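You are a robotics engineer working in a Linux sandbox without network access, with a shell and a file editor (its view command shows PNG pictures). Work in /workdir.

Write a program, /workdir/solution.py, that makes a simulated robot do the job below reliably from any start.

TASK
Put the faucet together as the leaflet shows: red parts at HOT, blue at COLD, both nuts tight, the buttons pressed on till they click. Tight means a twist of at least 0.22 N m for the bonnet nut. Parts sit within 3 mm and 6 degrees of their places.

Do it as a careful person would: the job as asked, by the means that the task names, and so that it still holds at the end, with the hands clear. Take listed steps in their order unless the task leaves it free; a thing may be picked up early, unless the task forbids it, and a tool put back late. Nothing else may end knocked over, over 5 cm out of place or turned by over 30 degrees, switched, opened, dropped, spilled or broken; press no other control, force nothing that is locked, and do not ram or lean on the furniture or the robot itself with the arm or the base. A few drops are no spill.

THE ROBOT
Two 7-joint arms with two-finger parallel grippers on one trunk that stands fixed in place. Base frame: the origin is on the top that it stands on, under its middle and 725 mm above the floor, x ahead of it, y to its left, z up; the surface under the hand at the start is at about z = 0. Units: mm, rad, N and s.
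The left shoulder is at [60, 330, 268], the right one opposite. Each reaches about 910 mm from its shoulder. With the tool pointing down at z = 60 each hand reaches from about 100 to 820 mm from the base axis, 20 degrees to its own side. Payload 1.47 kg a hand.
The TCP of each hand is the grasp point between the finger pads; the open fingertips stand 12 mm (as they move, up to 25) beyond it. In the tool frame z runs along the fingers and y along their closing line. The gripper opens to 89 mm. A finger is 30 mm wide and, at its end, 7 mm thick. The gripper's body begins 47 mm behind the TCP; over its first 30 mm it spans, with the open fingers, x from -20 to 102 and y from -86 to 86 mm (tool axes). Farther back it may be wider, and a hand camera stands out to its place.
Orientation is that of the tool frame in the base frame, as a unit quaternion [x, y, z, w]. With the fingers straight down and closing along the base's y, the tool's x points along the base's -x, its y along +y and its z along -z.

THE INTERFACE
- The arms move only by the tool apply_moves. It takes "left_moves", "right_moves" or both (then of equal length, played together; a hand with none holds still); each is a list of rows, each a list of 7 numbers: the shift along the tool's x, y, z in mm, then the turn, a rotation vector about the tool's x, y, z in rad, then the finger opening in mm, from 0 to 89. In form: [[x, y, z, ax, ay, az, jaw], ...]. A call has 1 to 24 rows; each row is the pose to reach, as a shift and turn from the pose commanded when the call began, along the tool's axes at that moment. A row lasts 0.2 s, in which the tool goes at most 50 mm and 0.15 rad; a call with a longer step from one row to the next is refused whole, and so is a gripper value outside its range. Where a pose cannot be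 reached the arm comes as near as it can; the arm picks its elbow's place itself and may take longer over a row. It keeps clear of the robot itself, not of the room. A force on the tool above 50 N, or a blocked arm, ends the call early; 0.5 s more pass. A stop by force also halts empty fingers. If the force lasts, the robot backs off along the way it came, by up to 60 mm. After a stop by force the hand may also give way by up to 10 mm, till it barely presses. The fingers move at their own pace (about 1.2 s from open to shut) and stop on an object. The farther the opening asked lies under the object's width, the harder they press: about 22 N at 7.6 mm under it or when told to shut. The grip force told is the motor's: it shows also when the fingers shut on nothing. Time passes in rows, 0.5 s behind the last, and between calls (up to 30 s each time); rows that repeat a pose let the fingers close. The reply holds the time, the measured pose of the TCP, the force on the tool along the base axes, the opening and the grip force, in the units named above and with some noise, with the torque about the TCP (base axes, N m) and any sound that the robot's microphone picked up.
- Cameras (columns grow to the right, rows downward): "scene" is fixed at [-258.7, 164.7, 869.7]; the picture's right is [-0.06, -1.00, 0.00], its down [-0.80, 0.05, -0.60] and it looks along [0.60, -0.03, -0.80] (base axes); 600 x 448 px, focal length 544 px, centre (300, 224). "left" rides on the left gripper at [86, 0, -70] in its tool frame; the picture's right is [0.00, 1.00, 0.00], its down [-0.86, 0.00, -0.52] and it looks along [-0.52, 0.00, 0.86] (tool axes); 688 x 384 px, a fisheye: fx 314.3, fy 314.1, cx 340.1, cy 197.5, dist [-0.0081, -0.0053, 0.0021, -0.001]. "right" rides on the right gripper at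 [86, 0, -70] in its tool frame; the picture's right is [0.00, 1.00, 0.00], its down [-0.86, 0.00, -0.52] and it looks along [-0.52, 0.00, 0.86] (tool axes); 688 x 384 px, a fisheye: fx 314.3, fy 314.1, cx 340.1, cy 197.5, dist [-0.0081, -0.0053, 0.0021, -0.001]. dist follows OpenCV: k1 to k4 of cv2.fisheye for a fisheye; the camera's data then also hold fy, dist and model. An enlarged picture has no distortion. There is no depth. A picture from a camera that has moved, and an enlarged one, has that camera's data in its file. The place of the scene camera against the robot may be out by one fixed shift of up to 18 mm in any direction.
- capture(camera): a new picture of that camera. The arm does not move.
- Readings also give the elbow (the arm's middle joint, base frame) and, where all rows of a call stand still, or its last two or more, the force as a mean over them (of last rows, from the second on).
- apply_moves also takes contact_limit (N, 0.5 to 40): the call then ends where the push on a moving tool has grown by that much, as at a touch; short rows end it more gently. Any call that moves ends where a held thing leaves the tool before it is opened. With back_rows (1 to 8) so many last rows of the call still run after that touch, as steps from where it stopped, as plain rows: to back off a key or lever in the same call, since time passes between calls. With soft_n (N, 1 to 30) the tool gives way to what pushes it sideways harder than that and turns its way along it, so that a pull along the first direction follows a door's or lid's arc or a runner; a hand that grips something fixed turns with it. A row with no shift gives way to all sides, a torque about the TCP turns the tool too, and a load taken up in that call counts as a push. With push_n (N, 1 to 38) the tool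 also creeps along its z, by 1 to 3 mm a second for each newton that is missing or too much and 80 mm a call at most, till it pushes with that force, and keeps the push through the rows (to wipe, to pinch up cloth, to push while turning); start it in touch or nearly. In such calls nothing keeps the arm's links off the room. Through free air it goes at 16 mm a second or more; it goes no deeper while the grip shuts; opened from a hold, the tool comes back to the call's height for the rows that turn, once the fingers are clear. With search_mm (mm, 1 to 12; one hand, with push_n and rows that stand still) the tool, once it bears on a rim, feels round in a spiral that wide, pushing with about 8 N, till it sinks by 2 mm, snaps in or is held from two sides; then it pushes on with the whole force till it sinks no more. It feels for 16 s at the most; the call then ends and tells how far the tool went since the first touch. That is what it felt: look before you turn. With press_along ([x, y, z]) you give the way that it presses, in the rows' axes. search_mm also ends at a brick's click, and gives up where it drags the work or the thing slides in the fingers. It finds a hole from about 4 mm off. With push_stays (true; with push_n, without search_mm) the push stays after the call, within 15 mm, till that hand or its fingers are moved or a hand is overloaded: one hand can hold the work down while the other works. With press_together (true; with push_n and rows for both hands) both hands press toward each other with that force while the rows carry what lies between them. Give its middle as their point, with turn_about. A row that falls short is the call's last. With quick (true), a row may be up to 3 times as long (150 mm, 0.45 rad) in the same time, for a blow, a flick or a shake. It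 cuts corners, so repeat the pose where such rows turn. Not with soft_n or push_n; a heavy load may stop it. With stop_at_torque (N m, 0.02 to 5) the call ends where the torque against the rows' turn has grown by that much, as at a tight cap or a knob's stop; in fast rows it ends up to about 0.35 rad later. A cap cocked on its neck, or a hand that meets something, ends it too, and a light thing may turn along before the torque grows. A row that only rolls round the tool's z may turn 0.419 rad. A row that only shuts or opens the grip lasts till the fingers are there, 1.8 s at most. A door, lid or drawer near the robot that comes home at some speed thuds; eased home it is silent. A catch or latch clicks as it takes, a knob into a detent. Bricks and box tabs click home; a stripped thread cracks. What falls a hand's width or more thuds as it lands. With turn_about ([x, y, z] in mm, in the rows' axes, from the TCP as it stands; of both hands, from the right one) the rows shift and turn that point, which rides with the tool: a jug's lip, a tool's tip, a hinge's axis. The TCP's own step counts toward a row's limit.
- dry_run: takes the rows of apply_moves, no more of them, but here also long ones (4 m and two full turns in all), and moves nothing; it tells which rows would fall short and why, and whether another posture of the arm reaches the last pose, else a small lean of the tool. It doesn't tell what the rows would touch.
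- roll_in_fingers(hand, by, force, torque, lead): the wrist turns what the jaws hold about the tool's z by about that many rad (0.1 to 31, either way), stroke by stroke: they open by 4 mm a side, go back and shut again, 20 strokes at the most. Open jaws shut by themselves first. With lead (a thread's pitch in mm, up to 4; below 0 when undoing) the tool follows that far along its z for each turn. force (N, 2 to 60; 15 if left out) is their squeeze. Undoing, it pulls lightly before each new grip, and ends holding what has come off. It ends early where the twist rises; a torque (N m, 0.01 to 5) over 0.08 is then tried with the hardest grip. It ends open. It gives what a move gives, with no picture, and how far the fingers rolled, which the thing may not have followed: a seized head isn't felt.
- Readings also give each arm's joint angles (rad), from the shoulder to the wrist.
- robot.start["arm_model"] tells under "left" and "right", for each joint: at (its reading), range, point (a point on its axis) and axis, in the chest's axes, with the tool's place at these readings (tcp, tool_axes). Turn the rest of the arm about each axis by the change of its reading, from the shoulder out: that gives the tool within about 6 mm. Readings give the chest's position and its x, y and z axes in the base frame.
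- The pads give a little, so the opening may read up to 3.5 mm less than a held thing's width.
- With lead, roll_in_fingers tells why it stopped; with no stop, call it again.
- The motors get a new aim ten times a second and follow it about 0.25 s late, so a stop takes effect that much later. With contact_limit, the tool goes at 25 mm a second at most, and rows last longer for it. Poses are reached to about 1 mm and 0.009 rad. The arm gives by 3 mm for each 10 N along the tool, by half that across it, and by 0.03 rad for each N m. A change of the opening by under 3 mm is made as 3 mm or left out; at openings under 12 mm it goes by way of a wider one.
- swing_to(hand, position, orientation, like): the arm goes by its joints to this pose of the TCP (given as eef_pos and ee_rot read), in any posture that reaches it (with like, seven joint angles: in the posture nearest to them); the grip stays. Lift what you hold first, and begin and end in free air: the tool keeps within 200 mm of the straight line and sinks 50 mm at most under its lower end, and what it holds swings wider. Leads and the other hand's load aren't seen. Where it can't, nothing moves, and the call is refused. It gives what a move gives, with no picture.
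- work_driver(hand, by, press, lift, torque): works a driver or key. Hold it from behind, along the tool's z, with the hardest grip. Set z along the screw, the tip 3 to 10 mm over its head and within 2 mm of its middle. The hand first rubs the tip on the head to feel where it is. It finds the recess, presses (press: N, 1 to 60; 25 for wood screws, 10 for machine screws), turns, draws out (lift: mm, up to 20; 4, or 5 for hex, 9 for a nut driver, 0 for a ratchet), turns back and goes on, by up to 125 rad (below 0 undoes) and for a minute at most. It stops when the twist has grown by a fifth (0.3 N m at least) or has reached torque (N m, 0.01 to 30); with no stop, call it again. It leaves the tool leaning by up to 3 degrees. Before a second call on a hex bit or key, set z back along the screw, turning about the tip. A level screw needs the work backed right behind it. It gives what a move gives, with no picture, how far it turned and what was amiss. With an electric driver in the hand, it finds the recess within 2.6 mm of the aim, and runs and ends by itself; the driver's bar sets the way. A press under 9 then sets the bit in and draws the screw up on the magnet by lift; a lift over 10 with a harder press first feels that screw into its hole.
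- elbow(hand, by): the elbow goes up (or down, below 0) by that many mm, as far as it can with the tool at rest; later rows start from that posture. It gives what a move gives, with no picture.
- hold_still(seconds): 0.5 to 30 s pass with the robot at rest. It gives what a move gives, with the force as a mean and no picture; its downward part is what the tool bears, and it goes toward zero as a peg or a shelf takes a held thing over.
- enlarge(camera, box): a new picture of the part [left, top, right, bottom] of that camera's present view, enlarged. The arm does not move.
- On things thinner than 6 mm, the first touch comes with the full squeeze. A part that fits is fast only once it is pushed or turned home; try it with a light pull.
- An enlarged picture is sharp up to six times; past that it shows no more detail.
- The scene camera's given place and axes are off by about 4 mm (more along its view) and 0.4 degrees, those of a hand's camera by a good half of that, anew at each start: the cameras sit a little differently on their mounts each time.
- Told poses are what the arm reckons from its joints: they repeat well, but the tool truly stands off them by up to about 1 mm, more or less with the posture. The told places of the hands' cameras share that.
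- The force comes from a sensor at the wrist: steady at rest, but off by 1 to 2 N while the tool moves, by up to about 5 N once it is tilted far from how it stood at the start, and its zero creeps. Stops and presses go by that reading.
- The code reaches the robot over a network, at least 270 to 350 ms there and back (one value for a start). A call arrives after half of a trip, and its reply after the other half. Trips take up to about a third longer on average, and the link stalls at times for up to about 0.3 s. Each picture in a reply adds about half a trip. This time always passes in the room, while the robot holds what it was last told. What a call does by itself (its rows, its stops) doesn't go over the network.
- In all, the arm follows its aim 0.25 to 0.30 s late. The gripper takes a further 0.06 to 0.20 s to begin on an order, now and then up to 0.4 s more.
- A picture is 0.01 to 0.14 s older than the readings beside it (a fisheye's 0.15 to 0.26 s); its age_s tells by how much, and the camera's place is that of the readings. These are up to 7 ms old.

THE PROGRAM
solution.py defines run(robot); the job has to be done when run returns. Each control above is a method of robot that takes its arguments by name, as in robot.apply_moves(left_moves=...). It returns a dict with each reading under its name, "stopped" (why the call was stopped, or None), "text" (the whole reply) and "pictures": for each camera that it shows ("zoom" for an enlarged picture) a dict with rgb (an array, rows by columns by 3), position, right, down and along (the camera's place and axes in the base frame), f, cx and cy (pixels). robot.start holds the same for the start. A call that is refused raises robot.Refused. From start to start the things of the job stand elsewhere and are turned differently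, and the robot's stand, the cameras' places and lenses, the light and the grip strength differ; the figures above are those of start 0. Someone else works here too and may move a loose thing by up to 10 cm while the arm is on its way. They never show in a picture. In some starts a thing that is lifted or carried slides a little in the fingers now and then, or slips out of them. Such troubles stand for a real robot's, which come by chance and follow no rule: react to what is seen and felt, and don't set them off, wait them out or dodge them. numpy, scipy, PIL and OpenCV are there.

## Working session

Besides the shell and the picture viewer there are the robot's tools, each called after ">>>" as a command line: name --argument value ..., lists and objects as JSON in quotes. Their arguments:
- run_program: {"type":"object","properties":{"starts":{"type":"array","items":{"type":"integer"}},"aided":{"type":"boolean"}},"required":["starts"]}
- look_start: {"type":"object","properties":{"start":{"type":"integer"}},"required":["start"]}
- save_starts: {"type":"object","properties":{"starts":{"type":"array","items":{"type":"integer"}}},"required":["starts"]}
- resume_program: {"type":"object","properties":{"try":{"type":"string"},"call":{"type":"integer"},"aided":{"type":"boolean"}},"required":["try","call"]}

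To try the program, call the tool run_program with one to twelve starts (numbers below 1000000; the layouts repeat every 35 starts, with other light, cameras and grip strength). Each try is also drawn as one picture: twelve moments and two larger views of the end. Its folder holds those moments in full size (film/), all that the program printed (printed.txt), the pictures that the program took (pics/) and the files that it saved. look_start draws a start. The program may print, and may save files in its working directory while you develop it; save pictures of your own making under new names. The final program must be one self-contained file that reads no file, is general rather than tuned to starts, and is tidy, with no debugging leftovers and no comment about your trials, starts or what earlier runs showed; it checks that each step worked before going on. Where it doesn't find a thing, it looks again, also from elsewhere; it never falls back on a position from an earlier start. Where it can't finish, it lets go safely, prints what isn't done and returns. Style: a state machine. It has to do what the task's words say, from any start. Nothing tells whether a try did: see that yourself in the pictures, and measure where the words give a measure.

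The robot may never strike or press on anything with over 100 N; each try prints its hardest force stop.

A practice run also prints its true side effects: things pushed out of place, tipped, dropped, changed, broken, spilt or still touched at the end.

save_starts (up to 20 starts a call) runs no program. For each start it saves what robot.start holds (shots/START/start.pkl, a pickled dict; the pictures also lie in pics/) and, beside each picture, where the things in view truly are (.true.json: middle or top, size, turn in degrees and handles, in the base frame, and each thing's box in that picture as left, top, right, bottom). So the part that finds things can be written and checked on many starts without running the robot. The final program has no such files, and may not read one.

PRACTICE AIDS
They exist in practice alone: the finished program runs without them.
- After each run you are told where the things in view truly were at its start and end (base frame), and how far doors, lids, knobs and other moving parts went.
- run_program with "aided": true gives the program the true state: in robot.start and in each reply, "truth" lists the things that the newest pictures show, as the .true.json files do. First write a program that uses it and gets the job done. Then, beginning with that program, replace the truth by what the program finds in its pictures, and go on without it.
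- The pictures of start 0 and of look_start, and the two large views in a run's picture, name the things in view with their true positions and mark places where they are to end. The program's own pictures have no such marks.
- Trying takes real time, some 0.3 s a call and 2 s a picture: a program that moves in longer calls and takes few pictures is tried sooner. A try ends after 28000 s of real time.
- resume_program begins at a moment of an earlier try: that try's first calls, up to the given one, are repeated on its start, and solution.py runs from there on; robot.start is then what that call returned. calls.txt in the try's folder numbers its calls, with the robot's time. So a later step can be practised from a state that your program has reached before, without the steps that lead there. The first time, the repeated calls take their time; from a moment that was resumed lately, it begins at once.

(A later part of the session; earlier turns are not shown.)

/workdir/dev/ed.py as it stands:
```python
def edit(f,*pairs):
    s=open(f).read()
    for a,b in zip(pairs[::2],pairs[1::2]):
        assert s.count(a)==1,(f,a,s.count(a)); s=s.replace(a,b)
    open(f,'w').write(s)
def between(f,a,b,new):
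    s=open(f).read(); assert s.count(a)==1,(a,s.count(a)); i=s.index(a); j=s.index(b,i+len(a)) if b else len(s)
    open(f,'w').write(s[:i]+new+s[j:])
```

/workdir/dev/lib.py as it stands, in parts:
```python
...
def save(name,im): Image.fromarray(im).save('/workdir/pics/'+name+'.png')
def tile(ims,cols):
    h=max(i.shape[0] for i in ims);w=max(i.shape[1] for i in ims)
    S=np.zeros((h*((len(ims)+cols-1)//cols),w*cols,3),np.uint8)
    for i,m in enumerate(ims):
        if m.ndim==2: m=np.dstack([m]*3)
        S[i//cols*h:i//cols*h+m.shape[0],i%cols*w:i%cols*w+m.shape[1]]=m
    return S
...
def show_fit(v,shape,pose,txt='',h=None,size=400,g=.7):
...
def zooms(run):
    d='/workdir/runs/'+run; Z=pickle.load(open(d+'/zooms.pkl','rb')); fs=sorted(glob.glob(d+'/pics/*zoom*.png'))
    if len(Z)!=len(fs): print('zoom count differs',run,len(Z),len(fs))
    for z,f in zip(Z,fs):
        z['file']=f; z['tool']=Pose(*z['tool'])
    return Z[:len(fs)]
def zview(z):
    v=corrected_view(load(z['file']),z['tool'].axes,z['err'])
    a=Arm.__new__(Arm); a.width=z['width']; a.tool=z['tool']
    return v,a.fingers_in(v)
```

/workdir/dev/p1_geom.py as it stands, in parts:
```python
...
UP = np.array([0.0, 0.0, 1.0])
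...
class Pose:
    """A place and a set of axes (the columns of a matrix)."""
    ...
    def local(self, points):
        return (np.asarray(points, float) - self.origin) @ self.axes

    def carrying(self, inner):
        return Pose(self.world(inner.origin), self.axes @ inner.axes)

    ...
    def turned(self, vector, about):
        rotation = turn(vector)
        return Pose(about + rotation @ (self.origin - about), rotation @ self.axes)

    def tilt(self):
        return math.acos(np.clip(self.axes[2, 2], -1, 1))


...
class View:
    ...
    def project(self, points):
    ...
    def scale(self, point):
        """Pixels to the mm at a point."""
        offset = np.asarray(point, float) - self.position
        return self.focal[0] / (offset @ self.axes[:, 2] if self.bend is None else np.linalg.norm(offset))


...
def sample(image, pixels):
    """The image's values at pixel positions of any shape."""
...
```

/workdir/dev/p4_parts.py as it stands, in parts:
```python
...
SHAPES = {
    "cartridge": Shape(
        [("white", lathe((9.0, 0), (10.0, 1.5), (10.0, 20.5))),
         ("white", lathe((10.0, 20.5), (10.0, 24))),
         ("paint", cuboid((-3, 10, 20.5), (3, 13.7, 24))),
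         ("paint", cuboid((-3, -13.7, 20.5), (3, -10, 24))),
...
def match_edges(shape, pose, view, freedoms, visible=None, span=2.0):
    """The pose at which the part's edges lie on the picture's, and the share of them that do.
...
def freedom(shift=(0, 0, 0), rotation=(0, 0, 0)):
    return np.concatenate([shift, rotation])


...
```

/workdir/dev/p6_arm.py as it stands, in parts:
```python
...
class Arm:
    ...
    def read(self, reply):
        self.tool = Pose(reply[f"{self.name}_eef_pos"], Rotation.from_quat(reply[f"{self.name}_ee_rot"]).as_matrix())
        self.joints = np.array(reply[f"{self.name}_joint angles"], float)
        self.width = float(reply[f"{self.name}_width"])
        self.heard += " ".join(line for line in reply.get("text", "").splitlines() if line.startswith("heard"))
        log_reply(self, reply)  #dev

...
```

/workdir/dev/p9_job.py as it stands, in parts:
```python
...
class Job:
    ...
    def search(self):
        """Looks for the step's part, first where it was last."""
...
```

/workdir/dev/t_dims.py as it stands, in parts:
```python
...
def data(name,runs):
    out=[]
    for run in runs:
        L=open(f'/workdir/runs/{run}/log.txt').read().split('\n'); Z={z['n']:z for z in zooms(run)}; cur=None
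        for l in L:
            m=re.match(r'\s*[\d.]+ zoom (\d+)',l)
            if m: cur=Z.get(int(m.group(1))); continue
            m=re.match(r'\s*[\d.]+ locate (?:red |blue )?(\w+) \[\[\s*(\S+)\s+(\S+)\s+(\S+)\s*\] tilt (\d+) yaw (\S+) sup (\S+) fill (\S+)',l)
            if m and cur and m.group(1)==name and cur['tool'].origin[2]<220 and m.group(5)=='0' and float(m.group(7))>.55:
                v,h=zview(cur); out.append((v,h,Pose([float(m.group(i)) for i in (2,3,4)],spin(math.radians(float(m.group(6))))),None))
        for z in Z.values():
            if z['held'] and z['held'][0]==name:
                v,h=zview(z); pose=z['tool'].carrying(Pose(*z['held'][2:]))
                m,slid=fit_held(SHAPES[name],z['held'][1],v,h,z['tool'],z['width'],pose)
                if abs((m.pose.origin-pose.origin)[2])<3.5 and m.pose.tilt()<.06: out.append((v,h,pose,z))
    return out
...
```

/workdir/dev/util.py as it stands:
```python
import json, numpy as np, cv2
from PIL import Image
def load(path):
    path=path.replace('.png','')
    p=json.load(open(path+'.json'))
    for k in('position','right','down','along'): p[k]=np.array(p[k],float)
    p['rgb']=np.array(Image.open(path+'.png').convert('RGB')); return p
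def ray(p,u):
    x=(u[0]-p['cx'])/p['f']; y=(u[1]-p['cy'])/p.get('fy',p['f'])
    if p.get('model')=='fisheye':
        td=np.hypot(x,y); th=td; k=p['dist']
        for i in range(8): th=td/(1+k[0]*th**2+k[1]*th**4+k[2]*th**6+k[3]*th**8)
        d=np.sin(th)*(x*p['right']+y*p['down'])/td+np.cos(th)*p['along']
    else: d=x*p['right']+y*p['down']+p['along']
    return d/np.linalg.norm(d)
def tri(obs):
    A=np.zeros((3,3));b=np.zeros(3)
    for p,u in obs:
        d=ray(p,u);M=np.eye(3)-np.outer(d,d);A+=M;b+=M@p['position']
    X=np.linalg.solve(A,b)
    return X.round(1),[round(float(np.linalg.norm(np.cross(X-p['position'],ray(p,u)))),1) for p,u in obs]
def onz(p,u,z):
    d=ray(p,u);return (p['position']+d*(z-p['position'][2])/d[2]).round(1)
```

```bash
cd /workdir/dev; cat > summ.py <<'E'
import sys,re,glob
for d in sorted(sum((glob.glob('/workdir/runs/'+a) for a in sys.argv[1:]),[])):
    L=open(d+'/log.txt').read().splitlines(); print('==',d.split('/')[-1],L[-1][:7])
    felt=[];turned=[];step=''
    for l in L:
        t,_,r=l.strip().partition(' ')
        if r.startswith('STATE'): step=r[6:]
        if r.startswith('SETBACK'): print('  ',t,step,'|',r[:150])
        elif r.startswith('excess') and (float(r.split()[-1])>1.5 or 'search' in r or float(r.split()[-1])<-1.5): print('  ',t,step,'|',r)
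        elif r.startswith('held'):
            m=re.findall(r'sup (\S+) fill (\S+) alone ([-\d.]+)\] \[([^\]]*)\]',r); s=[float(a)+float(b)+.5*float(c) for a,b,c,_ in m]
            off=[float(x) for x in m[0][3].split()]
            if s[1]>s[0]+.12 or float(m[0][0])<.6 or max(map(abs,off))>2.2: print('  ',t,step,'| held',m[0],'slid',m[1],r[r.rfind('['):],'%.2f'%(s[1]-s[0]))
        elif r.startswith('check'): felt.append(r.split()[-1])
        elif r.startswith('turned'): turned.append(r[7:])
        elif r.startswith('stranger'): print('  ',t,r)
        elif r.startswith('heard') and 'snap' not in r: print('  ',t,'no snap')
        elif r.startswith('calibrate'):
            res=[abs(float(x)) for x in r[r.rfind('[')+1:-1].split()]
            if max(res)>.4: print('  ',t,'calib res',max(res),len(res)//2)
        elif '->' in r[:6] and ("['" in r or '["' in r):
            x=r[r.find('q3')+8:]
            if not re.search(r'heard: snap|fingers rolled|mean|push|truth',x): print('  ',t,step,'|',x[:200])
    print('   felt',' '.join(felt),'| turned',turned)
E
python3 summ.py '012_*' | cut -c1-250; grep -h letter /workdir/runs/012_start{2,17}/log.txt | tr '\n' ';'
```

```text
== 012_start0  742.1 
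   3.7 stranger [ 230.01 -646.6    40.  ] 1973.27
   41.9 calib res 0.57 8
   63.5 pick red cartridge at HOT |  ["right joints allow a turn about the tool's z of: [5.411, -0.698]"]
   72.2 pick red cartridge at HOT |  ["right joints allow a turn about the tool's z of: [5.236, -1.92]"]
   74.6 pick red cartridge at HOT |  ["right joints allow a turn about the tool's z of: [5.236, -1.92]"]
   76.9 pick red cartridge at HOT |  ["right joints allow a turn about the tool's z of: [5.236, -1.92]"]
   80.0 pick red cartridge at HOT |  ["right joints allow a turn about the tool's z of: [5.236, -1.571]"]
   81.3 pick red cartridge at HOT |  ["right joints allow a turn about the tool's z of: [4.712, -1.396]"]
   81.3 set_down red cartridge at HOT | held ('0.89', '-0.10', '0.26', '0.72 0.49 0.15') slid ('0.35', '0.60', '0.38', '-19.86 -12.69  -5.44') [-0.04 10.64 -0.15] 0.22
   92.7 set_down red cartridge at HOT |  stopped in row 10 (right hand): the force on the tool changed by as much as was asked; the commanded pose now lies on the row's line, as far along as the tool g ["right joints allow a turn about the 
   94.2 set_down red cartridge at HOT |   ["right joints allow a turn about the tool's z of: [3.491, -3.665]"]
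   96.0 set_down red cartridge at HOT |  ["right joints allow a turn about the tool's z of: [3.491, -3.665]"]
   97.9 pick red cartridge at HOT |  ["right joints allow a turn about the tool's z of: [3.491, -3.665]"]
   109.6 pick red cartridge at HOT |   ["right joints allow a turn about the tool's z of: [3.142, -3.665]"]
   112.1 pick red cartridge at HOT |   ["right joints allow a turn about the tool's z of: [3.142, -3.665]"]
   114.0 pick red cartridge at HOT |   ["right joints allow a turn about the tool's z of: [3.142, -3.665]"]
   116.1 pick red cartridge at HOT |  ["right joints allow a turn about the tool's z of: [2.967, -3.491]"]
   122.0 insert red cartridge at HOT | held ('0.91', '0.73', '0.59', '-0.73  0.27  0.06') slid ('0.98', '0.78', '0.62', '-4.58  0.3   5.11') [ 0.    2.81 -0.  ] 0.13
   124.8 insert red cartridge at HOT |  ["right joints allow a turn about the tool's z of: [4.712, -1.571]"]
   129.8 insert red cartridge at HOT | stopped in row 20 (right hand): the force on the tool changed by as much as was asked; the commanded pose now lies on the row's line, as far along as the tool g ["right joints allow a turn about the t
   131.5 check red cartridge at HOT |  ["right joints allow a turn about the tool's z of: [5.236, -1.745]"]
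   133.0 check red cartridge at HOT |  ["right joints allow a turn about the tool's z of: [4.712, -1.571]"]
   135.8 check red cartridge at HOT |  ["right joints allow a turn about the tool's z of: [4.712, -1.571]"]
   136.9 check red cartridge at HOT |  ["right joints allow a turn about the tool's z of: [4.712, -1.571]"]
   140.5 check red cartridge at HOT | stopped in row 13 (right hand): the force on the tool changed by as much as was asked; the commanded pose now lies on the row's line, as far along as the tool g ["right joints allow a turn about the t
   142.1 check red cartridge at HOT |  ["right joints allow a turn about the tool's z of: [4.712, -1.571]"]
   144.4 pick blue cartridge at COLD |   ["left joints allow a turn about the tool's z of: [4.538, -4.014]"]
   156.3 pick blue cartridge at COLD |  ["left joints allow a turn about the tool's z of: [4.363, -1.571]"]
   158.0 pick blue cartridge at COLD |  ["left joints allow a turn about the tool's z of: [4.363, -1.571]"]
   160.0 pick blue cartridge at COLD |   ["left joints allow a turn about the tool's z of: [5.76, -1.571]"]
   161.9 pick blue cartridge at COLD |  ["left joints allow a turn about the tool's z of: [5.934, -1.92]"]
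   180.8 set_down blue cartridge at COLD |  ["left joints allow a turn about the tool's z of: [1.396, -6.109]"]
   182.3 set_down blue cartridge at COLD |  ["left joints allow a turn about the tool's z of: [1.396, -6.109]"]
   184.0 set_down blue cartridge at COLD |  ["left joints allow a turn about the tool's z of: [0.349, -5.934]"]
   194.1 pick blue cartridge at COLD |  ["left joints allow a turn about the tool's z of: [2.967, -2.967]"]
   195.8 pick blue cartridge at COLD |  ["left joints allow a turn about the tool's z of: [2.967, -2.967]"]
   197.8 pick blue cartridge at COLD |  ["left joints allow a turn about the tool's z of: [3.142, -3.142]"]
   199.6 pick blue cartridge at COLD |  ["left joints allow a turn about the tool's z of: [3.316, -3.142]"]
   205.5 insert blue cartridge at COLD |  ["left joints allow a turn about the tool's z of: [1.571, -4.538]"]
   210.3 insert blue cartridge at COLD | stopped in row 20 (left hand): the force on the tool changed by as much as was asked; the commanded pose now lies on the row's line, as far along as the tool go ["left joints allow a turn about the to
   211.8 check blue cartridge at COLD |  ["left joints allow a turn about the tool's z of: [1.396, -4.538]"]
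   213.4 check blue cartridge at COLD |  ["left joints allow a turn about the tool's z of: [1.571, -4.538]"]
   216.3 check blue cartridge at COLD |  ["left joints allow a turn about the tool's z of: [1.571, -4.538]"]
   217.4 check blue cartridge at COLD |  ["left joints allow a turn about the tool's z of: [1.571, -4.538]"]
   220.8 check blue cartridge at COLD | stopped in row 13 (left hand): the force on the tool changed by as much as was asked; the commanded pose now lies on the row's line, as far along as the tool go ["left joints allow a turn about the to
   222.4 check blue cartridge at COLD |  ["left joints allow a turn about the tool's z of: [1.571, -4.538]"]
   224.4 pick nut at HOT |  ["left joints allow a turn about the tool's z of: [1.571, -4.538]"]
   231.9 pick nut at HOT |  ["left joints allow a turn about the tool's z of: [3.84, -3.665]"]
   234.0 pick nut at HOT |  ["left joints allow a turn about the tool's z of: [3.84, -3.665]"]
   235.9 pick nut at HOT |  ["left joints allow a turn about the tool's z of: [2.967, -2.967]"]
   237.8 pick nut at HOT |  ["left joints allow a turn about the tool's z of: [2.967, -2.967]"]
   240.6 insert nut at HOT | held ('0.99', '0.84', '1.00', '-2.34  1.16 -0.08') slid ('0.99', '0.84', '1.00', '-2.56  1.19  0.06') [-0.   -0.64  0.  ] 0.00
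   243.3 insert nut at HOT |   ["left joints allow a turn about the tool's z of: [4.363, -1.571]"]
   249.4 insert nut at HOT |  stopped in row 24 (left hand): the force on the tool changed by as much as was asked; the commanded pose now lies on the row's line, as far along as the tool go ["left joints allow a turn about the t
   250.7 tighten nut at HOT |   ["left joints allow a turn about the tool's z of: [4.363, -1.571]"]
   252.7 tighten nut at HOT |   ["left joints allow a turn about the tool's z of: [4.363, -1.571]"]
   253.8 tighten nut at HOT |   ["left joints allow a turn about the tool's z of: [4.363, -1.571]"]
   331.4 check nut at HOT |  ["left joints allow a turn about the tool's z of: [1.745, -4.189]"]
   334.3 check nut at HOT |  ["left joints allow a turn about the tool's z of: [1.745, -4.189]"]
   335.5 check nut at HOT |  ["left joints allow a turn about the tool's z of: [1.745, -4.189]"]
   339.0 check nut at HOT | stopped in row 13 (left hand): the force on the tool changed by as much as was asked; the commanded pose now lies on the row's line, as far along as the tool go ["left joints allow a turn about the to
   340.9 check nut at HOT |  ["left joints allow a turn about the tool's z of: [1.745, -4.363]"]
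   343.1 pick nut at COLD |  ["left joints allow a turn about the tool's z of: [1.745, -4.363]"]
   348.6 pick nut at COLD | SETBACK the nut lies otherwise than it seemed
   350.6  nut at COLD |  ["left joints allow a turn about the tool's z of: [5.411, -2.618]"]
   357.6 pick nut at COLD |   ["left joints allow a turn about the tool's z of: [3.84, -3.316]"]
   359.8 pick nut at COLD |   ["left joints allow a turn about the tool's z of: [3.84, -3.316]"]
   361.8 pick nut at COLD |  ["left joints allow a turn about the tool's z of: [4.014, -3.665]"]
   363.7 pick nut at COLD |  ["left joints allow a turn about the tool's z of: [4.363, -4.363]"]
   369.4 insert nut at COLD |  ["left joints allow a turn about the tool's z of: [1.571, -4.538]"]
   375.1 insert nut at COLD |  ["left joints allow a turn about the tool's z of: [1.571, -4.538]"]
   376.5 insert nut at COLD | stopped in row 2 (left hand): the force on the tool changed by as much as was asked; the commanded pose now lies on the row's line, as far along as the tool got ["left joints allow a turn about the to
   377.9 tighten nut at COLD |  ["left joints allow a turn about the tool's z of: [1.571, -4.538]"]
   469.2 check nut at COLD |  ["left joints allow a turn about the tool's z of: [2.269, -3.84]"]
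   472.2 check nut at COLD |  ["left joints allow a turn about the tool's z of: [2.269, -3.84]"]
   473.3 check nut at COLD |  ["left joints allow a turn about the tool's z of: [2.269, -3.84]"]
   476.7 check nut at COLD | stopped in row 13 (left hand): the force on the tool changed by as much as was asked; the commanded pose now lies on the row's line, as far along as the tool go ["left joints allow a turn about the to
   478.7 check nut at COLD |  ["left joints allow a turn about the tool's z of: [2.269, -3.84]"]
   481.0 pick handle at HOT |   ["right joints allow a turn about the tool's z of: [4.538, -4.538]"]
   492.3 pick handle at HOT |  ["right joints allow a turn about the tool's z of: [3.491, -3.665]"]
   494.3 pick handle at HOT |  ["right joints allow a turn about the tool's z of: [3.491, -3.665]"]
   496.3 pick handle at HOT |  ["right joints allow a turn about the tool's z of: [3.491, -3.665]"]
   498.2 pick handle at HOT |  ["right joints allow a turn about the tool's z of: [3.142, -3.142]"]
   502.7 insert handle at HOT |  ["right joints allow a turn about the tool's z of: [3.142, -3.316]"]
   507.9 insert handle at HOT | stopped in row 21 (right hand): the force on the tool changed by as much as was asked; the commanded pose now lies on the row's line, as far along as the tool g ["right joints allow a turn about the t
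   509.5 check handle at HOT |  ["right joints allow a turn about the tool's z of: [3.142, -3.665]"]
   511.0 check handle at HOT |  ["right joints allow a turn about the tool's z of: [3.142, -3.316]"]
   514.0 check handle at HOT |  ["right joints allow a turn about the tool's z of: [3.142, -3.316]"]
   515.2 check handle at HOT |  ["right joints allow a turn about the tool's z of: [3.142, -3.316]"]
   518.7 check handle at HOT | stopped in row 13 (right hand): the force on the tool changed by as much as was asked; the commanded pose now lies on the row's line, as far along as the tool g ["right joints allow a turn about the t
   520.3 check handle at HOT |  ["right joints allow a turn about the tool's z of: [2.967, -3.142]"]
   522.3 pick handle at COLD |  ["right joints allow a turn about the tool's z of: [2.967, -3.142]"]
   531.2 pick handle at COLD |  ["right joints allow a turn about the tool's z of: [2.443, -1.396]"]
   533.3 pick handle at COLD |  ["right joints allow a turn about the tool's z of: [2.443, -1.396]"]
   535.2 pick handle at COLD |  ["right joints allow a turn about the tool's z of: [2.618, -5.061]"]
   537.1 pick handle at COLD |  ["right joints allow a turn about the tool's z of: [3.142, -5.411]"]
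   546.6 set_down handle at COLD |   ["right joints allow a turn about the tool's z of: [3.491, -3.665]"]
   548.1 set_down handle at COLD |   ["right joints allow a turn about the tool's z of: [3.491, -3.665]"]
   549.9 set_down handle at COLD |   ["right joints allow a turn about the tool's z of: [3.491, -3.665]"]
   556.3 pick handle at COLD |  ["right joints allow a turn about the tool's z of: [3.491, -3.665]"]
   558.4 pick handle at COLD |  ["right joints allow a turn about the tool's z of: [3.491, -3.665]"]
   560.3 pick handle at COLD |  ["right joints allow a turn about the tool's z of: [3.491, -3.665]"]
   562.3 pick handle at COLD |  ["right joints allow a turn about the tool's z of: [3.142, -3.142]"]
   567.5 insert handle at COLD |   ["right joints allow a turn about the tool's z of: [2.967, -3.142]"]
   572.5 insert handle at COLD |  stopped in row 21 (right hand): the force on the tool changed by as much as was asked; the commanded pose now lies on the row's line, as far along as the tool g ["right joints allow a turn about the 
   574.8 check handle at COLD |   ["right joints allow a turn about the tool's z of: [2.967, -3.142]"]
   576.3 check handle at COLD |   ["right joints allow a turn about the tool's z of: [2.967, -3.142]"]
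   579.5 check handle at COLD |   ["right joints allow a turn about the tool's z of: [2.967, -3.142]"]
   580.6 check handle at COLD |   ["right joints allow a turn about the tool's z of: [2.967, -3.142]"]
   584.1 check handle at COLD |  stopped in row 13 (right hand): the force on the tool changed by as much as was asked; the commanded pose now lies on the row's line, as far along as the tool g ["right joints allow a turn about the 
   585.7 check handle at COLD |   ["right joints allow a turn about the tool's z of: [2.967, -3.142]"]
   596.9 pick red button at HOT |  ["left joints allow a turn about the tool's z of: [3.84, -3.491]"]
   598.5 pick red button at HOT |  ["left joints allow a turn about the tool's z of: [3.84, -3.491]"]
   600.4 pick red button at HOT |  ["left joints allow a turn about the tool's z of: [3.84, -3.491]"]
   602.4 pick red button at HOT |  ["left joints allow a turn about the tool's z of: [0.873, -2.967]"]
   607.2 insert red button at HOT |   ["left joints allow a turn about the tool's z of: [4.189, -1.92]"]
   611.3 insert red button at HOT |  stopped in row 16 (left hand): the force on the tool changed by as much as was asked; the commanded pose now lies on the row's line, as far along as the tool go ["left joints allow a turn about the t
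   613.1 click red button at HOT |   ["left joints allow a turn about the tool's z of: [4.189, -1.745]"]
   616.7 check red button at HOT |   ["left joints allow a turn about the tool's z of: [4.189, -1.92]"]
   618.2 check red button at HOT |   ["left joints allow a turn about the tool's z of: [4.189, -1.92]"]
   621.1 check red button at HOT |   ["left joints allow a turn about the tool's z of: [4.189, -1.92]"]
   622.2 check red button at HOT |   ["left joints allow a turn about the tool's z of: [4.189, -1.92]"]
   625.7 check red button at HOT |  stopped in row 13 (left hand): the force on the tool changed by as much as was asked; the commanded pose now lies on the row's line, as far along as the tool go ["left joints allow a turn about the t
   627.2 check red button at HOT |   ["left joints allow a turn about the tool's z of: [4.189, -1.92]"]
   629.2 pick blue button at COLD |  ["right joints allow a turn about the tool's z of: [4.538, -4.538]"]
   640.6 pick blue button at COLD |  ["right joints allow a turn about the tool's z of: [3.142, -3.142]"]
< truncated lines 128-308 >
...06.8 pick blue cartridge at COLD |  ["right joints allow a turn about the tool's z of: [2.618, -3.316]"]
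   108.7 pick blue cartridge at COLD |  ["right joints allow a turn about the tool's z of: [2.793, -3.491]"]
   110.5 pick blue cartridge at COLD |  ["right joints allow a turn about the tool's z of: [2.793, -4.538]"]
   112.7 insert blue cartridge at COLD | held ('0.85', '0.74', '0.22', ' 0.11 -1.    0.04') slid ('1.00', '0.78', '0.23', '-1.53 -1.    2.61') [-0.    0.34 -0.  ] 0.20
   115.6 insert blue cartridge at COLD |  ["right joints allow a turn about the tool's z of: [1.745, -4.189]"]
   119.2 insert blue cartridge at COLD | stopped in row 13 (right hand): the force on the tool changed by as much as was asked; the commanded pose now lies on the row's line, as far along as the tool g ["right joints allow a turn about the t
   119.2 insert blue cartridge at COLD | excess 14.21
   137.7 insert blue cartridge at COLD |  ["right joints allow a turn about the tool's z of: [1.92, -4.189]", 'the right tool went since the first touch: [-1.9, 1.5, -0.3]']
   137.7 insert blue cartridge at COLD | excess after search -2.81
   138.7 insert blue cartridge at COLD |  ["right joints allow a turn about the tool's z of: [1.92, -4.189]"]
   140.6 check blue cartridge at COLD |  ["right joints allow a turn about the tool's z of: [1.92, -4.189]"]
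   142.1 check blue cartridge at COLD |  ["right joints allow a turn about the tool's z of: [1.745, -4.189]"]
   144.7 check blue cartridge at COLD |  ["right joints allow a turn about the tool's z of: [1.745, -4.189]"]
   145.8 check blue cartridge at COLD |  ["right joints allow a turn about the tool's z of: [1.745, -4.189]"]
   149.3 check blue cartridge at COLD | stopped in row 13 (right hand): the force on the tool changed by as much as was asked; the commanded pose now lies on the row's line, as far along as the tool g ["right joints allow a turn about the t
   150.8 check blue cartridge at COLD |  ["right joints allow a turn about the tool's z of: [1.745, -4.189]"]
   152.9 pick nut at HOT |  ["right joints allow a turn about the tool's z of: [1.745, -4.189]"]
   161.3 pick nut at HOT |   ["right joints allow a turn about the tool's z of: [3.665, -3.84]"]
   163.3 pick nut at HOT |   ["right joints allow a turn about the tool's z of: [3.665, -3.84]"]
   165.2 pick nut at HOT |   ["right joints allow a turn about the tool's z of: [2.967, -3.142]"]
   167.1 pick nut at HOT |   ["right joints allow a turn about the tool's z of: [2.967, -3.142]"]
   172.6 insert nut at HOT |  ["right joints allow a turn about the tool's z of: [1.571, -4.363]"]
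   178.2 insert nut at HOT |  ["right joints allow a turn about the tool's z of: [1.571, -4.363]"]
   179.6 insert nut at HOT | stopped in row 2 (right hand): the force on the tool changed by as much as was asked; the commanded pose now lies on the row's line, as far along as the tool go ["right joints allow a turn about the t
   180.8 tighten nut at HOT |  ["right joints allow a turn about the tool's z of: [1.571, -4.363]"]
   272.1 check nut at HOT |  ["right joints allow a turn about the tool's z of: [1.92, -4.014]"]
   274.7 check nut at HOT |  ["right joints allow a turn about the tool's z of: [1.92, -4.014]"]
   275.8 check nut at HOT |  ["right joints allow a turn about the tool's z of: [1.92, -4.014]"]
   279.2 check nut at HOT | stopped in row 13 (right hand): the force on the tool changed by as much as was asked; the commanded pose now lies on the row's line, as far along as the tool g ["right joints allow a turn about the t
   281.1 check nut at HOT |  ["right joints allow a turn about the tool's z of: [2.094, -4.014]"]
   282.7 pick nut at COLD |  ["right joints allow a turn about the tool's z of: [2.094, -4.014]"]
   290.9 pick nut at COLD |   ["right joints allow a turn about the tool's z of: [3.665, -3.84]"]
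   292.5 pick nut at COLD |   ["right joints allow a turn about the tool's z of: [3.665, -3.84]"]
   294.4 pick nut at COLD |   ["right joints allow a turn about the tool's z of: [3.142, -3.84]"]
   296.3 pick nut at COLD |   ["right joints allow a turn about the tool's z of: [2.967, -3.142]"]
   301.4 insert nut at COLD |  ["right joints allow a turn about the tool's z of: [1.745, -4.189]"]
   307.1 insert nut at COLD |  ["right joints allow a turn about the tool's z of: [1.92, -4.189]"]
   308.6 insert nut at COLD | stopped in row 3 (right hand): the force on the tool changed by as much as was asked; the commanded pose now lies on the row's line, as far along as the tool go ["right joints allow a turn about the t
   309.9 tighten nut at COLD |  ["right joints allow a turn about the tool's z of: [1.92, -4.363]"]
   401.8 check nut at COLD |  ["right joints allow a turn about the tool's z of: [2.443, -3.491]"]
   404.5 check nut at COLD |  ["right joints allow a turn about the tool's z of: [2.443, -3.491]"]
   405.6 check nut at COLD |  ["right joints allow a turn about the tool's z of: [2.443, -3.491]"]
   409.1 check nut at COLD | stopped in row 13 (right hand): the force on the tool changed by as much as was asked; the commanded pose now lies on the row's line, as far along as the tool g ["right joints allow a turn about the t
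   411.0 check nut at COLD |  ["right joints allow a turn about the tool's z of: [2.443, -3.491]"]
   412.7 pick handle at HOT |  ["right joints allow a turn about the tool's z of: [2.443, -3.491]"]
   420.8 pick handle at HOT |   ["right joints allow a turn about the tool's z of: [2.793, -4.363]"]
   423.0 pick handle at HOT |   ["right joints allow a turn about the tool's z of: [2.793, -4.363]"]
   424.9 pick handle at HOT |   ["right joints allow a turn about the tool's z of: [2.793, -4.363]"]
   427.0 pick handle at HOT |   ["right joints allow a turn about the tool's z of: [2.443, -4.014]"]
   432.3 insert handle at HOT |  ["right joints allow a turn about the tool's z of: [1.571, -4.363]"]
   437.4 insert handle at HOT | stopped in row 21 (right hand): the force on the tool changed by as much as was asked; the commanded pose now lies on the row's line, as far along as the tool g ["right joints allow a turn about the t
   439.7 check handle at HOT |  ["right joints allow a turn about the tool's z of: [1.571, -4.363]"]
   441.2 check handle at HOT |  ["right joints allow a turn about the tool's z of: [1.571, -4.363]"]
   444.2 check handle at HOT |  ["right joints allow a turn about the tool's z of: [1.571, -4.363]"]
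   445.3 check handle at HOT |  ["right joints allow a turn about the tool's z of: [1.571, -4.363]"]
   448.9 check handle at HOT | stopped in row 13 (right hand): the force on the tool changed by as much as was asked; the commanded pose now lies on the row's line, as far along as the tool g ["right joints allow a turn about the t
   450.4 check handle at HOT |  ["right joints allow a turn about the tool's z of: [1.571, -4.363]"]
   452.3 pick handle at COLD |  ["right joints allow a turn about the tool's z of: [1.571, -4.363]"]
   462.3 pick handle at COLD |   ["right joints allow a turn about the tool's z of: [4.189, -2.967]"]
   464.5 pick handle at COLD |   ["right joints allow a turn about the tool's z of: [4.189, -2.967]"]
   466.4 pick handle at COLD |   ["right joints allow a turn about the tool's z of: [4.538, -2.967]"]
   468.3 pick handle at COLD |   ["right joints allow a turn about the tool's z of: [4.887, -3.491]"]
   474.3 insert handle at COLD |  ["right joints allow a turn about the tool's z of: [1.745, -4.189]"]
   479.5 insert handle at COLD | stopped in row 21 (right hand): the force on the tool changed by as much as was asked; the commanded pose now lies on the row's line, as far along as the tool g ["right joints allow a turn about the t
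   481.0 check handle at COLD |  ["right joints allow a turn about the tool's z of: [1.92, -4.189]"]
   482.4 check handle at COLD |  ["right joints allow a turn about the tool's z of: [1.745, -4.189]"]
   485.5 check handle at COLD |  ["right joints allow a turn about the tool's z of: [1.745, -4.189]"]
   486.5 check handle at COLD |  ["right joints allow a turn about the tool's z of: [1.745, -4.189]"]
   490.1 check handle at COLD | stopped in row 13 (right hand): the force on the tool changed by as much as was asked; the commanded pose now lies on the row's line, as far along as the tool g ["right joints allow a turn about the t
   491.6 check handle at COLD |  ["right joints allow a turn about the tool's z of: [1.745, -4.189]"]
   493.6 pick red button at HOT |  ["right joints allow a turn about the tool's z of: [1.745, -4.189]"]
   502.0 pick red button at HOT |   ["right joints allow a turn about the tool's z of: [1.571, -5.76]"]
   503.6 pick red button at HOT |   ["right joints allow a turn about the tool's z of: [1.571, -5.76]"]
   505.5 pick red button at HOT |   ["right joints allow a turn about the tool's z of: [1.047, -5.76]"]
   507.4 pick red button at HOT |   ["right joints allow a turn about the tool's z of: [1.047, -5.236]"]
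   518.1 set_down red button at HOT | stopped in row 10 (right hand): the force on the tool changed by as much as was asked; the commanded pose now lies on the row's line, as far along as the tool g ["right joints allow a turn about the t
   519.6 set_down red button at HOT |  ["right joints allow a turn about the tool's z of: [3.84, -3.84]"]
   521.3 set_down red button at HOT |  ["right joints allow a turn about the tool's z of: [3.665, -3.665]"]
   527.4 pick red button at HOT |  ["right joints allow a turn about the tool's z of: [3.665, -3.665]"]
   528.9 pick red button at HOT |  ["right joints allow a turn about the tool's z of: [3.665, -3.665]"]
   530.8 pick red button at HOT |  ["right joints allow a turn about the tool's z of: [3.665, -3.665]"]
   532.6 pick red button at HOT |  ["right joints allow a turn about the tool's z of: [3.142, -3.142]"]
   534.9 insert red button at HOT | held ('1.00', '0.69', '1.00', '0.68 0.24 0.05') slid ('1.00', '0.82', '1.00', '-3.51  0.12  4.69') [-0.   -0.42 -0.  ] 0.13
   537.4 insert red button at HOT |  ["right joints allow a turn about the tool's z of: [4.014, -2.094]"]
   541.4 insert red button at HOT | stopped in row 16 (right hand): the force on the tool changed by as much as was asked; the commanded pose now lies on the row's line, as far along as the tool g ["right joints allow a turn about the t
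   545.0 check red button at HOT |  ["right joints allow a turn about the tool's z of: [4.014, -2.094]"]
   546.5 check red button at HOT |  ["right joints allow a turn about the tool's z of: [4.014, -2.094]"]
   549.3 check red button at HOT |  ["right joints allow a turn about the tool's z of: [4.014, -2.094]"]
   550.3 check red button at HOT |  ["right joints allow a turn about the tool's z of: [4.014, -2.094]"]
   553.9 check red button at HOT | stopped in row 13 (right hand): the force on the tool changed by as much as was asked; the commanded pose now lies on the row's line, as far along as the tool g ["right joints allow a turn about the t
   555.5 check red button at HOT |  ["right joints allow a turn about the tool's z of: [4.014, -2.094]"]
   557.4 pick blue button at COLD |  ["right joints allow a turn about the tool's z of: [4.014, -2.094]"]
   567.9 pick blue button at COLD |  ["right joints allow a turn about the tool's z of: [1.222, -5.934]"]
   570.0 pick blue button at COLD |  ["right joints allow a turn about the tool's z of: [1.222, -5.934]"]
   571.8 pick blue button at COLD |  ["right joints allow a turn about the tool's z of: [1.222, -5.934]"]
   573.7 pick blue button at COLD |  ["right joints allow a turn about the tool's z of: [0.698, -5.934]"]
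   582.2 insert blue button at COLD |  ["right joints allow a turn about the tool's z of: [4.887, -1.047]"]
   586.2 insert blue button at COLD | stopped in row 16 (right hand): the force on the tool changed by as much as was asked; the commanded pose now lies on the row's line, as far along as the tool g ["right joints allow a turn about the t
   589.8 check blue button at COLD |  ["right joints allow a turn about the tool's z of: [4.887, -1.047]"]
   591.2 check blue button at COLD |  ["right joints allow a turn about the tool's z of: [4.887, -1.047]"]
   594.0 check blue button at COLD |  ["right joints allow a turn about the tool's z of: [4.887, -1.047]"]
   595.1 check blue button at COLD |  ["right joints allow a turn about the tool's z of: [4.887, -1.047]"]
   598.4 check blue button at COLD | stopped in row 12 (right hand): the force on the tool changed by as much as was asked; the commanded pose now lies on the row's line, as far along as the tool g ["right joints allow a turn about the t
   599.8 check blue button at COLD |  ["right joints allow a turn about the tool's z of: [4.887, -1.047]"]
   601.4 pick rod at the middle |  ["right joints allow a turn about the tool's z of: [4.887, -1.047]"]
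   610.7 pick rod at the middle |  ["right joints allow a turn about the tool's z of: [3.84, -3.84]"]
   612.2 pick rod at the middle |  ["right joints allow a turn about the tool's z of: [3.84, -3.84]"]
   614.1 pick rod at the middle |  ["right joints allow a turn about the tool's z of: [3.84, -4.014]"]
   616.0 pick rod at the middle |  ["right joints allow a turn about the tool's z of: [4.014, -4.189]"]
   623.5 insert rod at the middle |   ["right joints allow a turn about the tool's z of: [2.793, -3.316]"]
   629.0 insert rod at the middle |  stopped in row 23 (right hand): the force on the tool changed by as much as was asked; the commanded pose now lies on the row's line, as far along as the tool g ["right joints allow a turn about the 
   630.5 check rod at the middle |   ["right joints allow a turn about the tool's z of: [2.793, -3.316]"]
   632.0 check rod at the middle |   ["right joints allow a turn about the tool's z of: [2.793, -3.316]"]
   634.6 check rod at the middle |   ["right joints allow a turn about the tool's z of: [2.793, -3.316]"]
   635.7 check rod at the middle |   ["right joints allow a turn about the tool's z of: [2.793, -3.316]"]
   639.2 check rod at the middle |  stopped in row 13 (right hand): the force on the tool changed by as much as was asked; the commanded pose now lies on the row's line, as far along as the tool g ["right joints allow a turn about the 
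   640.7 check rod at the middle |   ["right joints allow a turn about the tool's z of: [2.793, -3.316]"]
   felt -0.80 -1.00 -0.25 -0.44 -1.21 -1.32 -0.90 -0.80 -1.00 | turned ['19.25 True 5.20', '19.18 True 4.80']
   4.2 letter red 0.26 124.00;   4.2 letter red 0.82 48.00;   4.2 letter blue 0.83 330.00; 497.5 letter red 0.80 48.00; 507.4 letter red 0.81 48.00; 522.9 letter red 0.81 136.00; 534.9 letter red 0.76 44.00; 563.4 letter blue 0.80 328.00; 579.7 letter blue 0.70 228.00;   4.2 letter red 0.83 104.00;   4.2 letter blue 0.83 282.00; 490.2 letter red 0.81 104.00; 501.9 letter red 0.81 134.00; 527.6 letter blue 0.80 282.00; 541.4 letter blue 0.69 140.00;
```

```bash
cd /workdir/dev; export OMP_NUM_THREADS=1; cat > t_let.py <<'E'
from lib import *
import re
ims=[]
for run in ['012_start0','012_start17','012_start2']:
    Z={z['n']:z for z in zooms(run)}; L=open(f'/workdir/runs/{run}/log.txt').read().splitlines(); n=None
    for i,l in enumerate(L):
        m=re.search(r' zoom (\d+) ',l)
        if m: n=int(m.group(1))
        if ' letter ' in l and float(l.split()[0])>50:
            p=re.findall(r'\[\[([^\]]*)\]',L[i-1])[0]; top=np.array(list(map(float,p.split())))+12*UP
            v,h=zview(Z[n]); yaw=math.radians(float(l.split()[-1]))
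            s=np.arange(-10,10,.1); right,up=np.meshgrid(s,-s)
            P=top+np.dstack([-up*math.cos(yaw)-right*math.sin(yaw),-up*math.sin(yaw)+right*math.cos(yaw),0*up])
            im=sample(v.rgb,v.project(P)).copy(); cv2.putText(im,' '.join(l.split()[2:]),(2,12),0,.4,(255,255,0)); ims.append(im)
save('let',tile(ims,7)); print(len(ims))
E
python3 t_let.py
```

```text
16
```

```bash
cd /workdir/dev; python3 - <<'E'
from ed import *
between('summ.py',"        elif '->' in r[:6]","    print('   felt'","""        elif r.startswith('->') or ' -> ' in l[:14]:
            x=r[r.find('q3')+8:]
            x=re.sub(r'.(left|right) joints allow[^\\]]*\\].,? ?','',x); x=re.sub(r"stopped in row \\d+ \\(\\w+ hand\\): the force on the tool changed by as much as was asked[^\\[]*",'',x).strip()
            if len(x)>4 and not re.search(r'heard: snap.\\]|fingers rolled|mean|since the first touch|twist at the',x): print('  ',t,step,'|',x[:200])
""")
E
python3 summ.py '012_*' | cut -c1-220 | head -50
```

```text
== 012_start0  742.1 
   3.7 stranger [ 230.01 -646.6    40.  ] 1973.27
   41.9 calib res 0.57 8
   81.3 set_down red cartridge at HOT | held ('0.89', '-0.10', '0.26', '0.72 0.49 0.15') slid ('0.35', '0.60', '0.38', '-19.86 -12.69  -5.44') [-0.04 10.64 -0.15] 0.22
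   122.0 insert red cartridge at HOT | held ('0.91', '0.73', '0.59', '-0.73  0.27  0.06') slid ('0.98', '0.78', '0.62', '-4.58  0.3   5.11') [ 0.    2.81 -0.  ] 0.13
   240.6 insert nut at HOT | held ('0.99', '0.84', '1.00', '-2.34  1.16 -0.08') slid ('0.99', '0.84', '1.00', '-2.56  1.19  0.06') [-0.   -0.64  0.  ] 0.00
   348.6 pick nut at COLD | SETBACK the nut lies otherwise than it seemed
   felt 0.00 0.20 0.76 0.76 -0.31 -0.11 0.20 0.20 0.50 | turned ['18.83 True 4.80', '18.82 True 4.90']
== 012_start17  607.4 
   59.9 calib res 0.65 8
   77.2 insert red cartridge at HOT | held ('0.91', '0.69', '0.20', '0.11 1.   0.08') slid ('1.00', '0.74', '0.20', '-1.31  1.    2.16') [-0.    0.48  0.  ] 0.14
   111.3 insert blue cartridge at COLD | held ('0.84', '0.78', '0.85', '0.3  0.31 0.02') slid ('0.97', '0.82', '0.87', '-3.17  0.63  4.96') [-0.    2.15 -0.  ] 0.18
   117.3 insert blue cartridge at COLD | excess 18.10
   136.3 insert blue cartridge at COLD | excess after search -4.23
   felt -0.70 -0.40 0.06 0.06 -0.73 -0.71 -0.30 -0.20 -0.50 | turned ['19.32 True 3.60', '19.04 True 2.00']
== 012_start2  643.8 
   4.2 stranger [307.67 446.67  40.  ] 3361.18
   4.2 stranger [305.36 444.34  40.  ] 3050.69
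   36.6 calib res 0.7 8
   75.3 insert red cartridge at HOT | held ('0.88', '0.75', '0.85', '-0.2  -0.84  0.07') slid ('1.00', '0.78', '0.86', '-1.66 -0.85  2.32') [-0.    0.39 -0.  ] 0.16
   112.7 insert blue cartridge at COLD | held ('0.85', '0.74', '0.22', ' 0.11 -1.    0.04') slid ('1.00', '0.78', '0.23', '-1.53 -1.    2.61') [-0.    0.34 -0.  ] 0.20
   119.2 insert blue cartridge at COLD | excess 14.21
   137.7 insert blue cartridge at COLD | excess after search -2.81
   534.9 insert red button at HOT | held ('1.00', '0.69', '1.00', '0.68 0.24 0.05') slid ('1.00', '0.82', '1.00', '-3.51  0.12  4.69') [-0.   -0.42 -0.  ] 0.13
   felt -0.80 -1.00 -0.25 -0.44 -1.21 -1.32 -0.90 -0.80 -1.00 | turned ['19.25 True 5.20', '19.18 True 4.80']
```

View /workdir/pics/let.png

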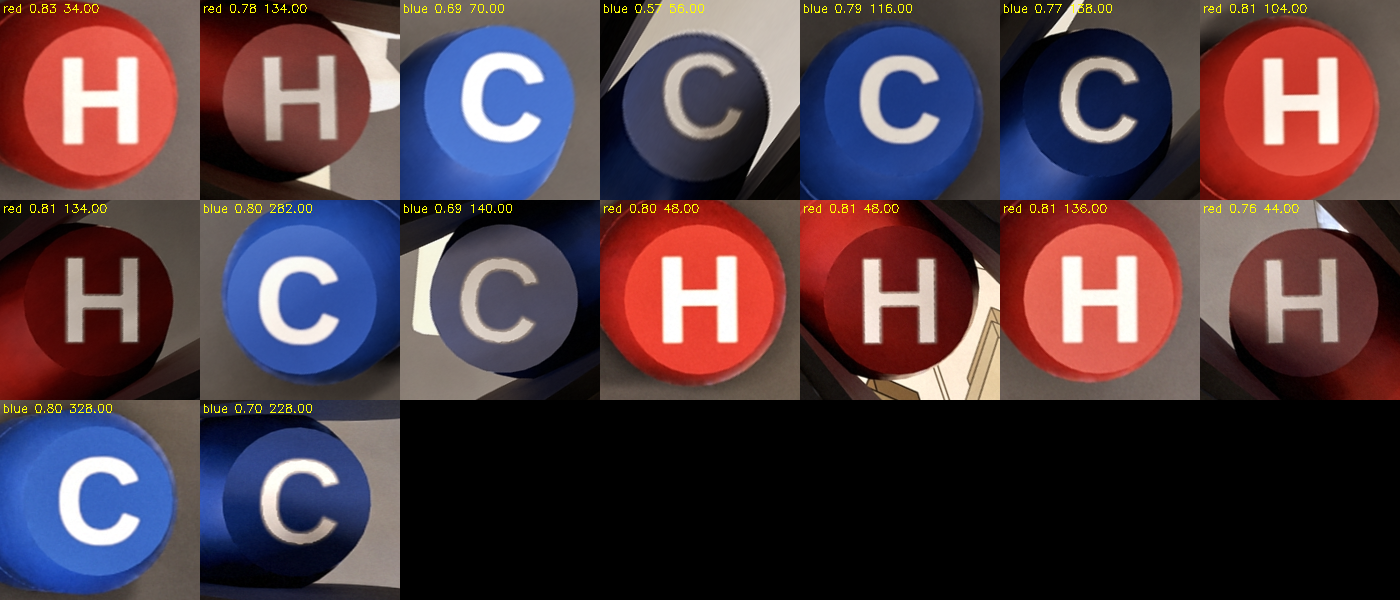

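```bash
cd /workdir/dev; cat t_dims.py | cut -c1-260; export OMP_NUM_THREADS=1; cat > t_held.py <<'E'
from lib import *
ims=[]
for run in ['012_start17','012_start2','012_start0']:
    for z in zooms(run):
        if z['held'] and z['held'][0] in sys.argv[1:]:
            name,paint,o,a=z['held']; shape=SHAPES[name]; v,h=zview(z); tool=z['tool']; exp=tool.carrying(Pose(o,a))
            if exp.tilt()>.3 or abs(tool.axes[2,2])<.99: continue
            across,closing,along=tool.axes.T
            vis=lambda P:(np.abs(tool.local(P)[:,1])<z['width']/2-.5)|(sample(h,v.project(P))==0)
            pose,sup=match_edges(shape,exp,v,[freedom(1.5*across),freedom(.2*along),freedom(.6*closing)],vis)
            ims.append(show_fit(v,shape,pose,'%s %.2f'%(run,sup),size=640,h=int(v.scale(pose.origin)*(shape.size*.8 if name=='cartridge' else shape.size+4))))
save('held',tile(ims[:2],2)); print(len(ims))
E
python3 t_held.py cartridge
```

```text
from lib import *
import re
def data(name,runs):
    out=[]
    for run in runs:
        L=open(f'/workdir/runs/{run}/log.txt').read().split('\n'); Z={z['n']:z for z in zooms(run)}; cur=None
        for l in L:
            m=re.match(r'\s*[\d.]+ zoom (\d+)',l)
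            if m: cur=Z.get(int(m.group(1))); continue
            m=re.match(r'\s*[\d.]+ locate (?:red |blue )?(\w+) \[\[\s*(\S+)\s+(\S+)\s+(\S+)\s*\] tilt (\d+) yaw (\S+) sup (\S+) fill (\S+)',l)
            if m and cur and m.group(1)==name and cur['tool'].origin[2]<220 and m.group(5)=='0' and float(m.group(7))>.55:
                v,h=zview(cur); out.append((v,h,Pose([float(m.group(i)) for i in (2,3,4)],spin(math.radians(float(m.group(6))))),None))
        for z in Z.values():
            if z['held'] and z['held'][0]==name:
                v,h=zview(z); pose=z['tool'].carrying(Pose(*z['held'][2:]))
                m,slid=fit_held(SHAPES[name],z['held'][1],v,h,z['tool'],z['width'],pose)
                if abs((m.pose.origin-pose.origin)[2])<3.5 and m.pose.tilt()<.06: out.append((v,h,pose,z))
    return out
def score(shape,item,keep=False):
    v,h,pose,z=item[:4]
    vis=(lambda P:sample(h,v.project(P))==0) if z is None else (lambda P:(np.abs(z['tool'].local(P)[:,1])<z['width']/2-.5)|(sample(h,v.project(P))==0))
    free=[freedom((2,0,0)),freedom((0,2,0)),freedom((0,0,.7)),freedom(rotation=(0,0,.1*bool(shape.period)))]
    pose,s=match_edges(shape,pose,v,free,vis,1.5)
    P,N=outline(shape,pose,v); k=vis(P); P,N=P[k],N[k]
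    im=np.log(cv2.GaussianBlur(v.rgb.astype(np.float32),(0,0),1.2)+14); st=np.arange(-1.2,1.21,.1); sc=v.scale(pose.world(shape.middle))
    pr=sample(im,v.project(P)[:,None]+N[:,None]*st[:,None]*sc); sl=np.minimum(np.linalg.norm(pr[:,4:]-pr[:,:-4],axis=2),.5)
    return np.mean((sl*np.exp(-.5*(st[2:-2]/.25)**2)).max(1)),pose
def arms(p):
    level=turn([0,QUARTER,0]); pieces=(lathe((p['ra'],9),(p['ra'],p['l0']),sides=12),lathe((p['ra'],p['l0']),(p['rb'],p['l1']),(p['rb'],p['l2']),(p['rc'],p['l3']),sides=16))
    return [("white",(q@level.T+p['za']*UP)@spin(y).T) for y in around(4) for q in pieces]
MODELS={
 'handle':(dict(r0=12,r1=12,z1=23,rt=11.2,za=15,ra=4.3,rb=6.3,l0=18,l1=22,l2=25,rc=4,l3=28,hs=4.3),lambda p:Shape([("white",lathe((p['r0'],0),(p['r1'],p['z1']),(p['rt'],24)))]+arms(p),[("hole",square(p['hs'],24),1)],[],QUARTER)),
 'button':(dict(r0=9.5,z1=6,r1=9.5,z2=9.5,r2=8.8,rt=7.2,h=12),lambda p:Shape([("paint",lathe((p['r0'],0),(p['r1'],p['z1']),(p['r2'],p['z2']),(p['rt'],p['h'])))])),
 'nut':(dict(r0=19.3,r1=19.5,z1=11.5,r2=19,rt=18.5,h=14.3,rh=10.4),lambda p:Shape([("brass",lathe((p['r0'],0),(p['r1'],p['z1']),(p['r2'],p['h']-.2)))],[("brass",lathe((p['rt'],p['h'])),1),("hole",lathe((p['rh'],p['h'])),1)])),
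 'rod':(dict(r=2,z0=63,r1=6,z1=66,r2=7,z2=70,z3=74,r4=6,z4=78,rt=4.5,h=80),lambda p:Shape([("metal",lathe((p['r'],0),(p['r'],64),sides=12)),("metal",lathe((2.5,p['z0']),(p['r1'],p['z1']),(p['r2'],p['z2']),(p['r2'],p['z3']),(p['r4'],p['z4']),(p['rt'],p['h'])))]
 'cartridge':(dict(rb=10,z0=1,rf=14,zf0=24,zf1=27.5,rc=9.5,zc=39,s=4,zs=67.5,h=68.7),lambda p:Shape([("white",lathe((p['rb']-1,0),(p['rb'],p['z0']),(p['rb'],20.5))),("white",lathe((p['rb'],20.5),(p['rb'],24))),("paint",cuboid((-3,10,20.5),(3,13.7,24))),("paint
}
if __name__=='__main__':
  name=sys.argv[1]; D=data(name,sys.argv[2:]); p,make=MODELS[name]; print(name,len(D))
  def total(p,update=False):
    sh=make(p); R=[score(sh,d) for d in D]
    if update:
        for i,(s,pose) in enumerate(R): D[i]=(*D[i][:2],Pose(at_height(pose.origin,D[i][2].origin[2]),pose.axes),D[i][3])
    return np.mean([r[0] for r in R])
  best=total(p,True); print(best)
  for step in (.6,.3,.15):
    for k in p:
        for sgn in (1,-1):
            moved=False
            for _ in range(4):
                q=dict(p); q[k]=p[k]+sgn*step*(2 if k[0] in 'zl' else 1); s=total(q)
                if s>best+1e-4: best,p,moved=s,q,True
                else: break
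            if moved: break
    best=total(p,True); print(round(best,4),{k:round(v,2) for k,v in p.items()},flush=True)
  sh=make(p); save('dims_'+name,tile([show_fit(d[0],sh,score(sh,d)[1],size=400) for d in D[::max(1,len(D)//4)][:4]],4))
6
```

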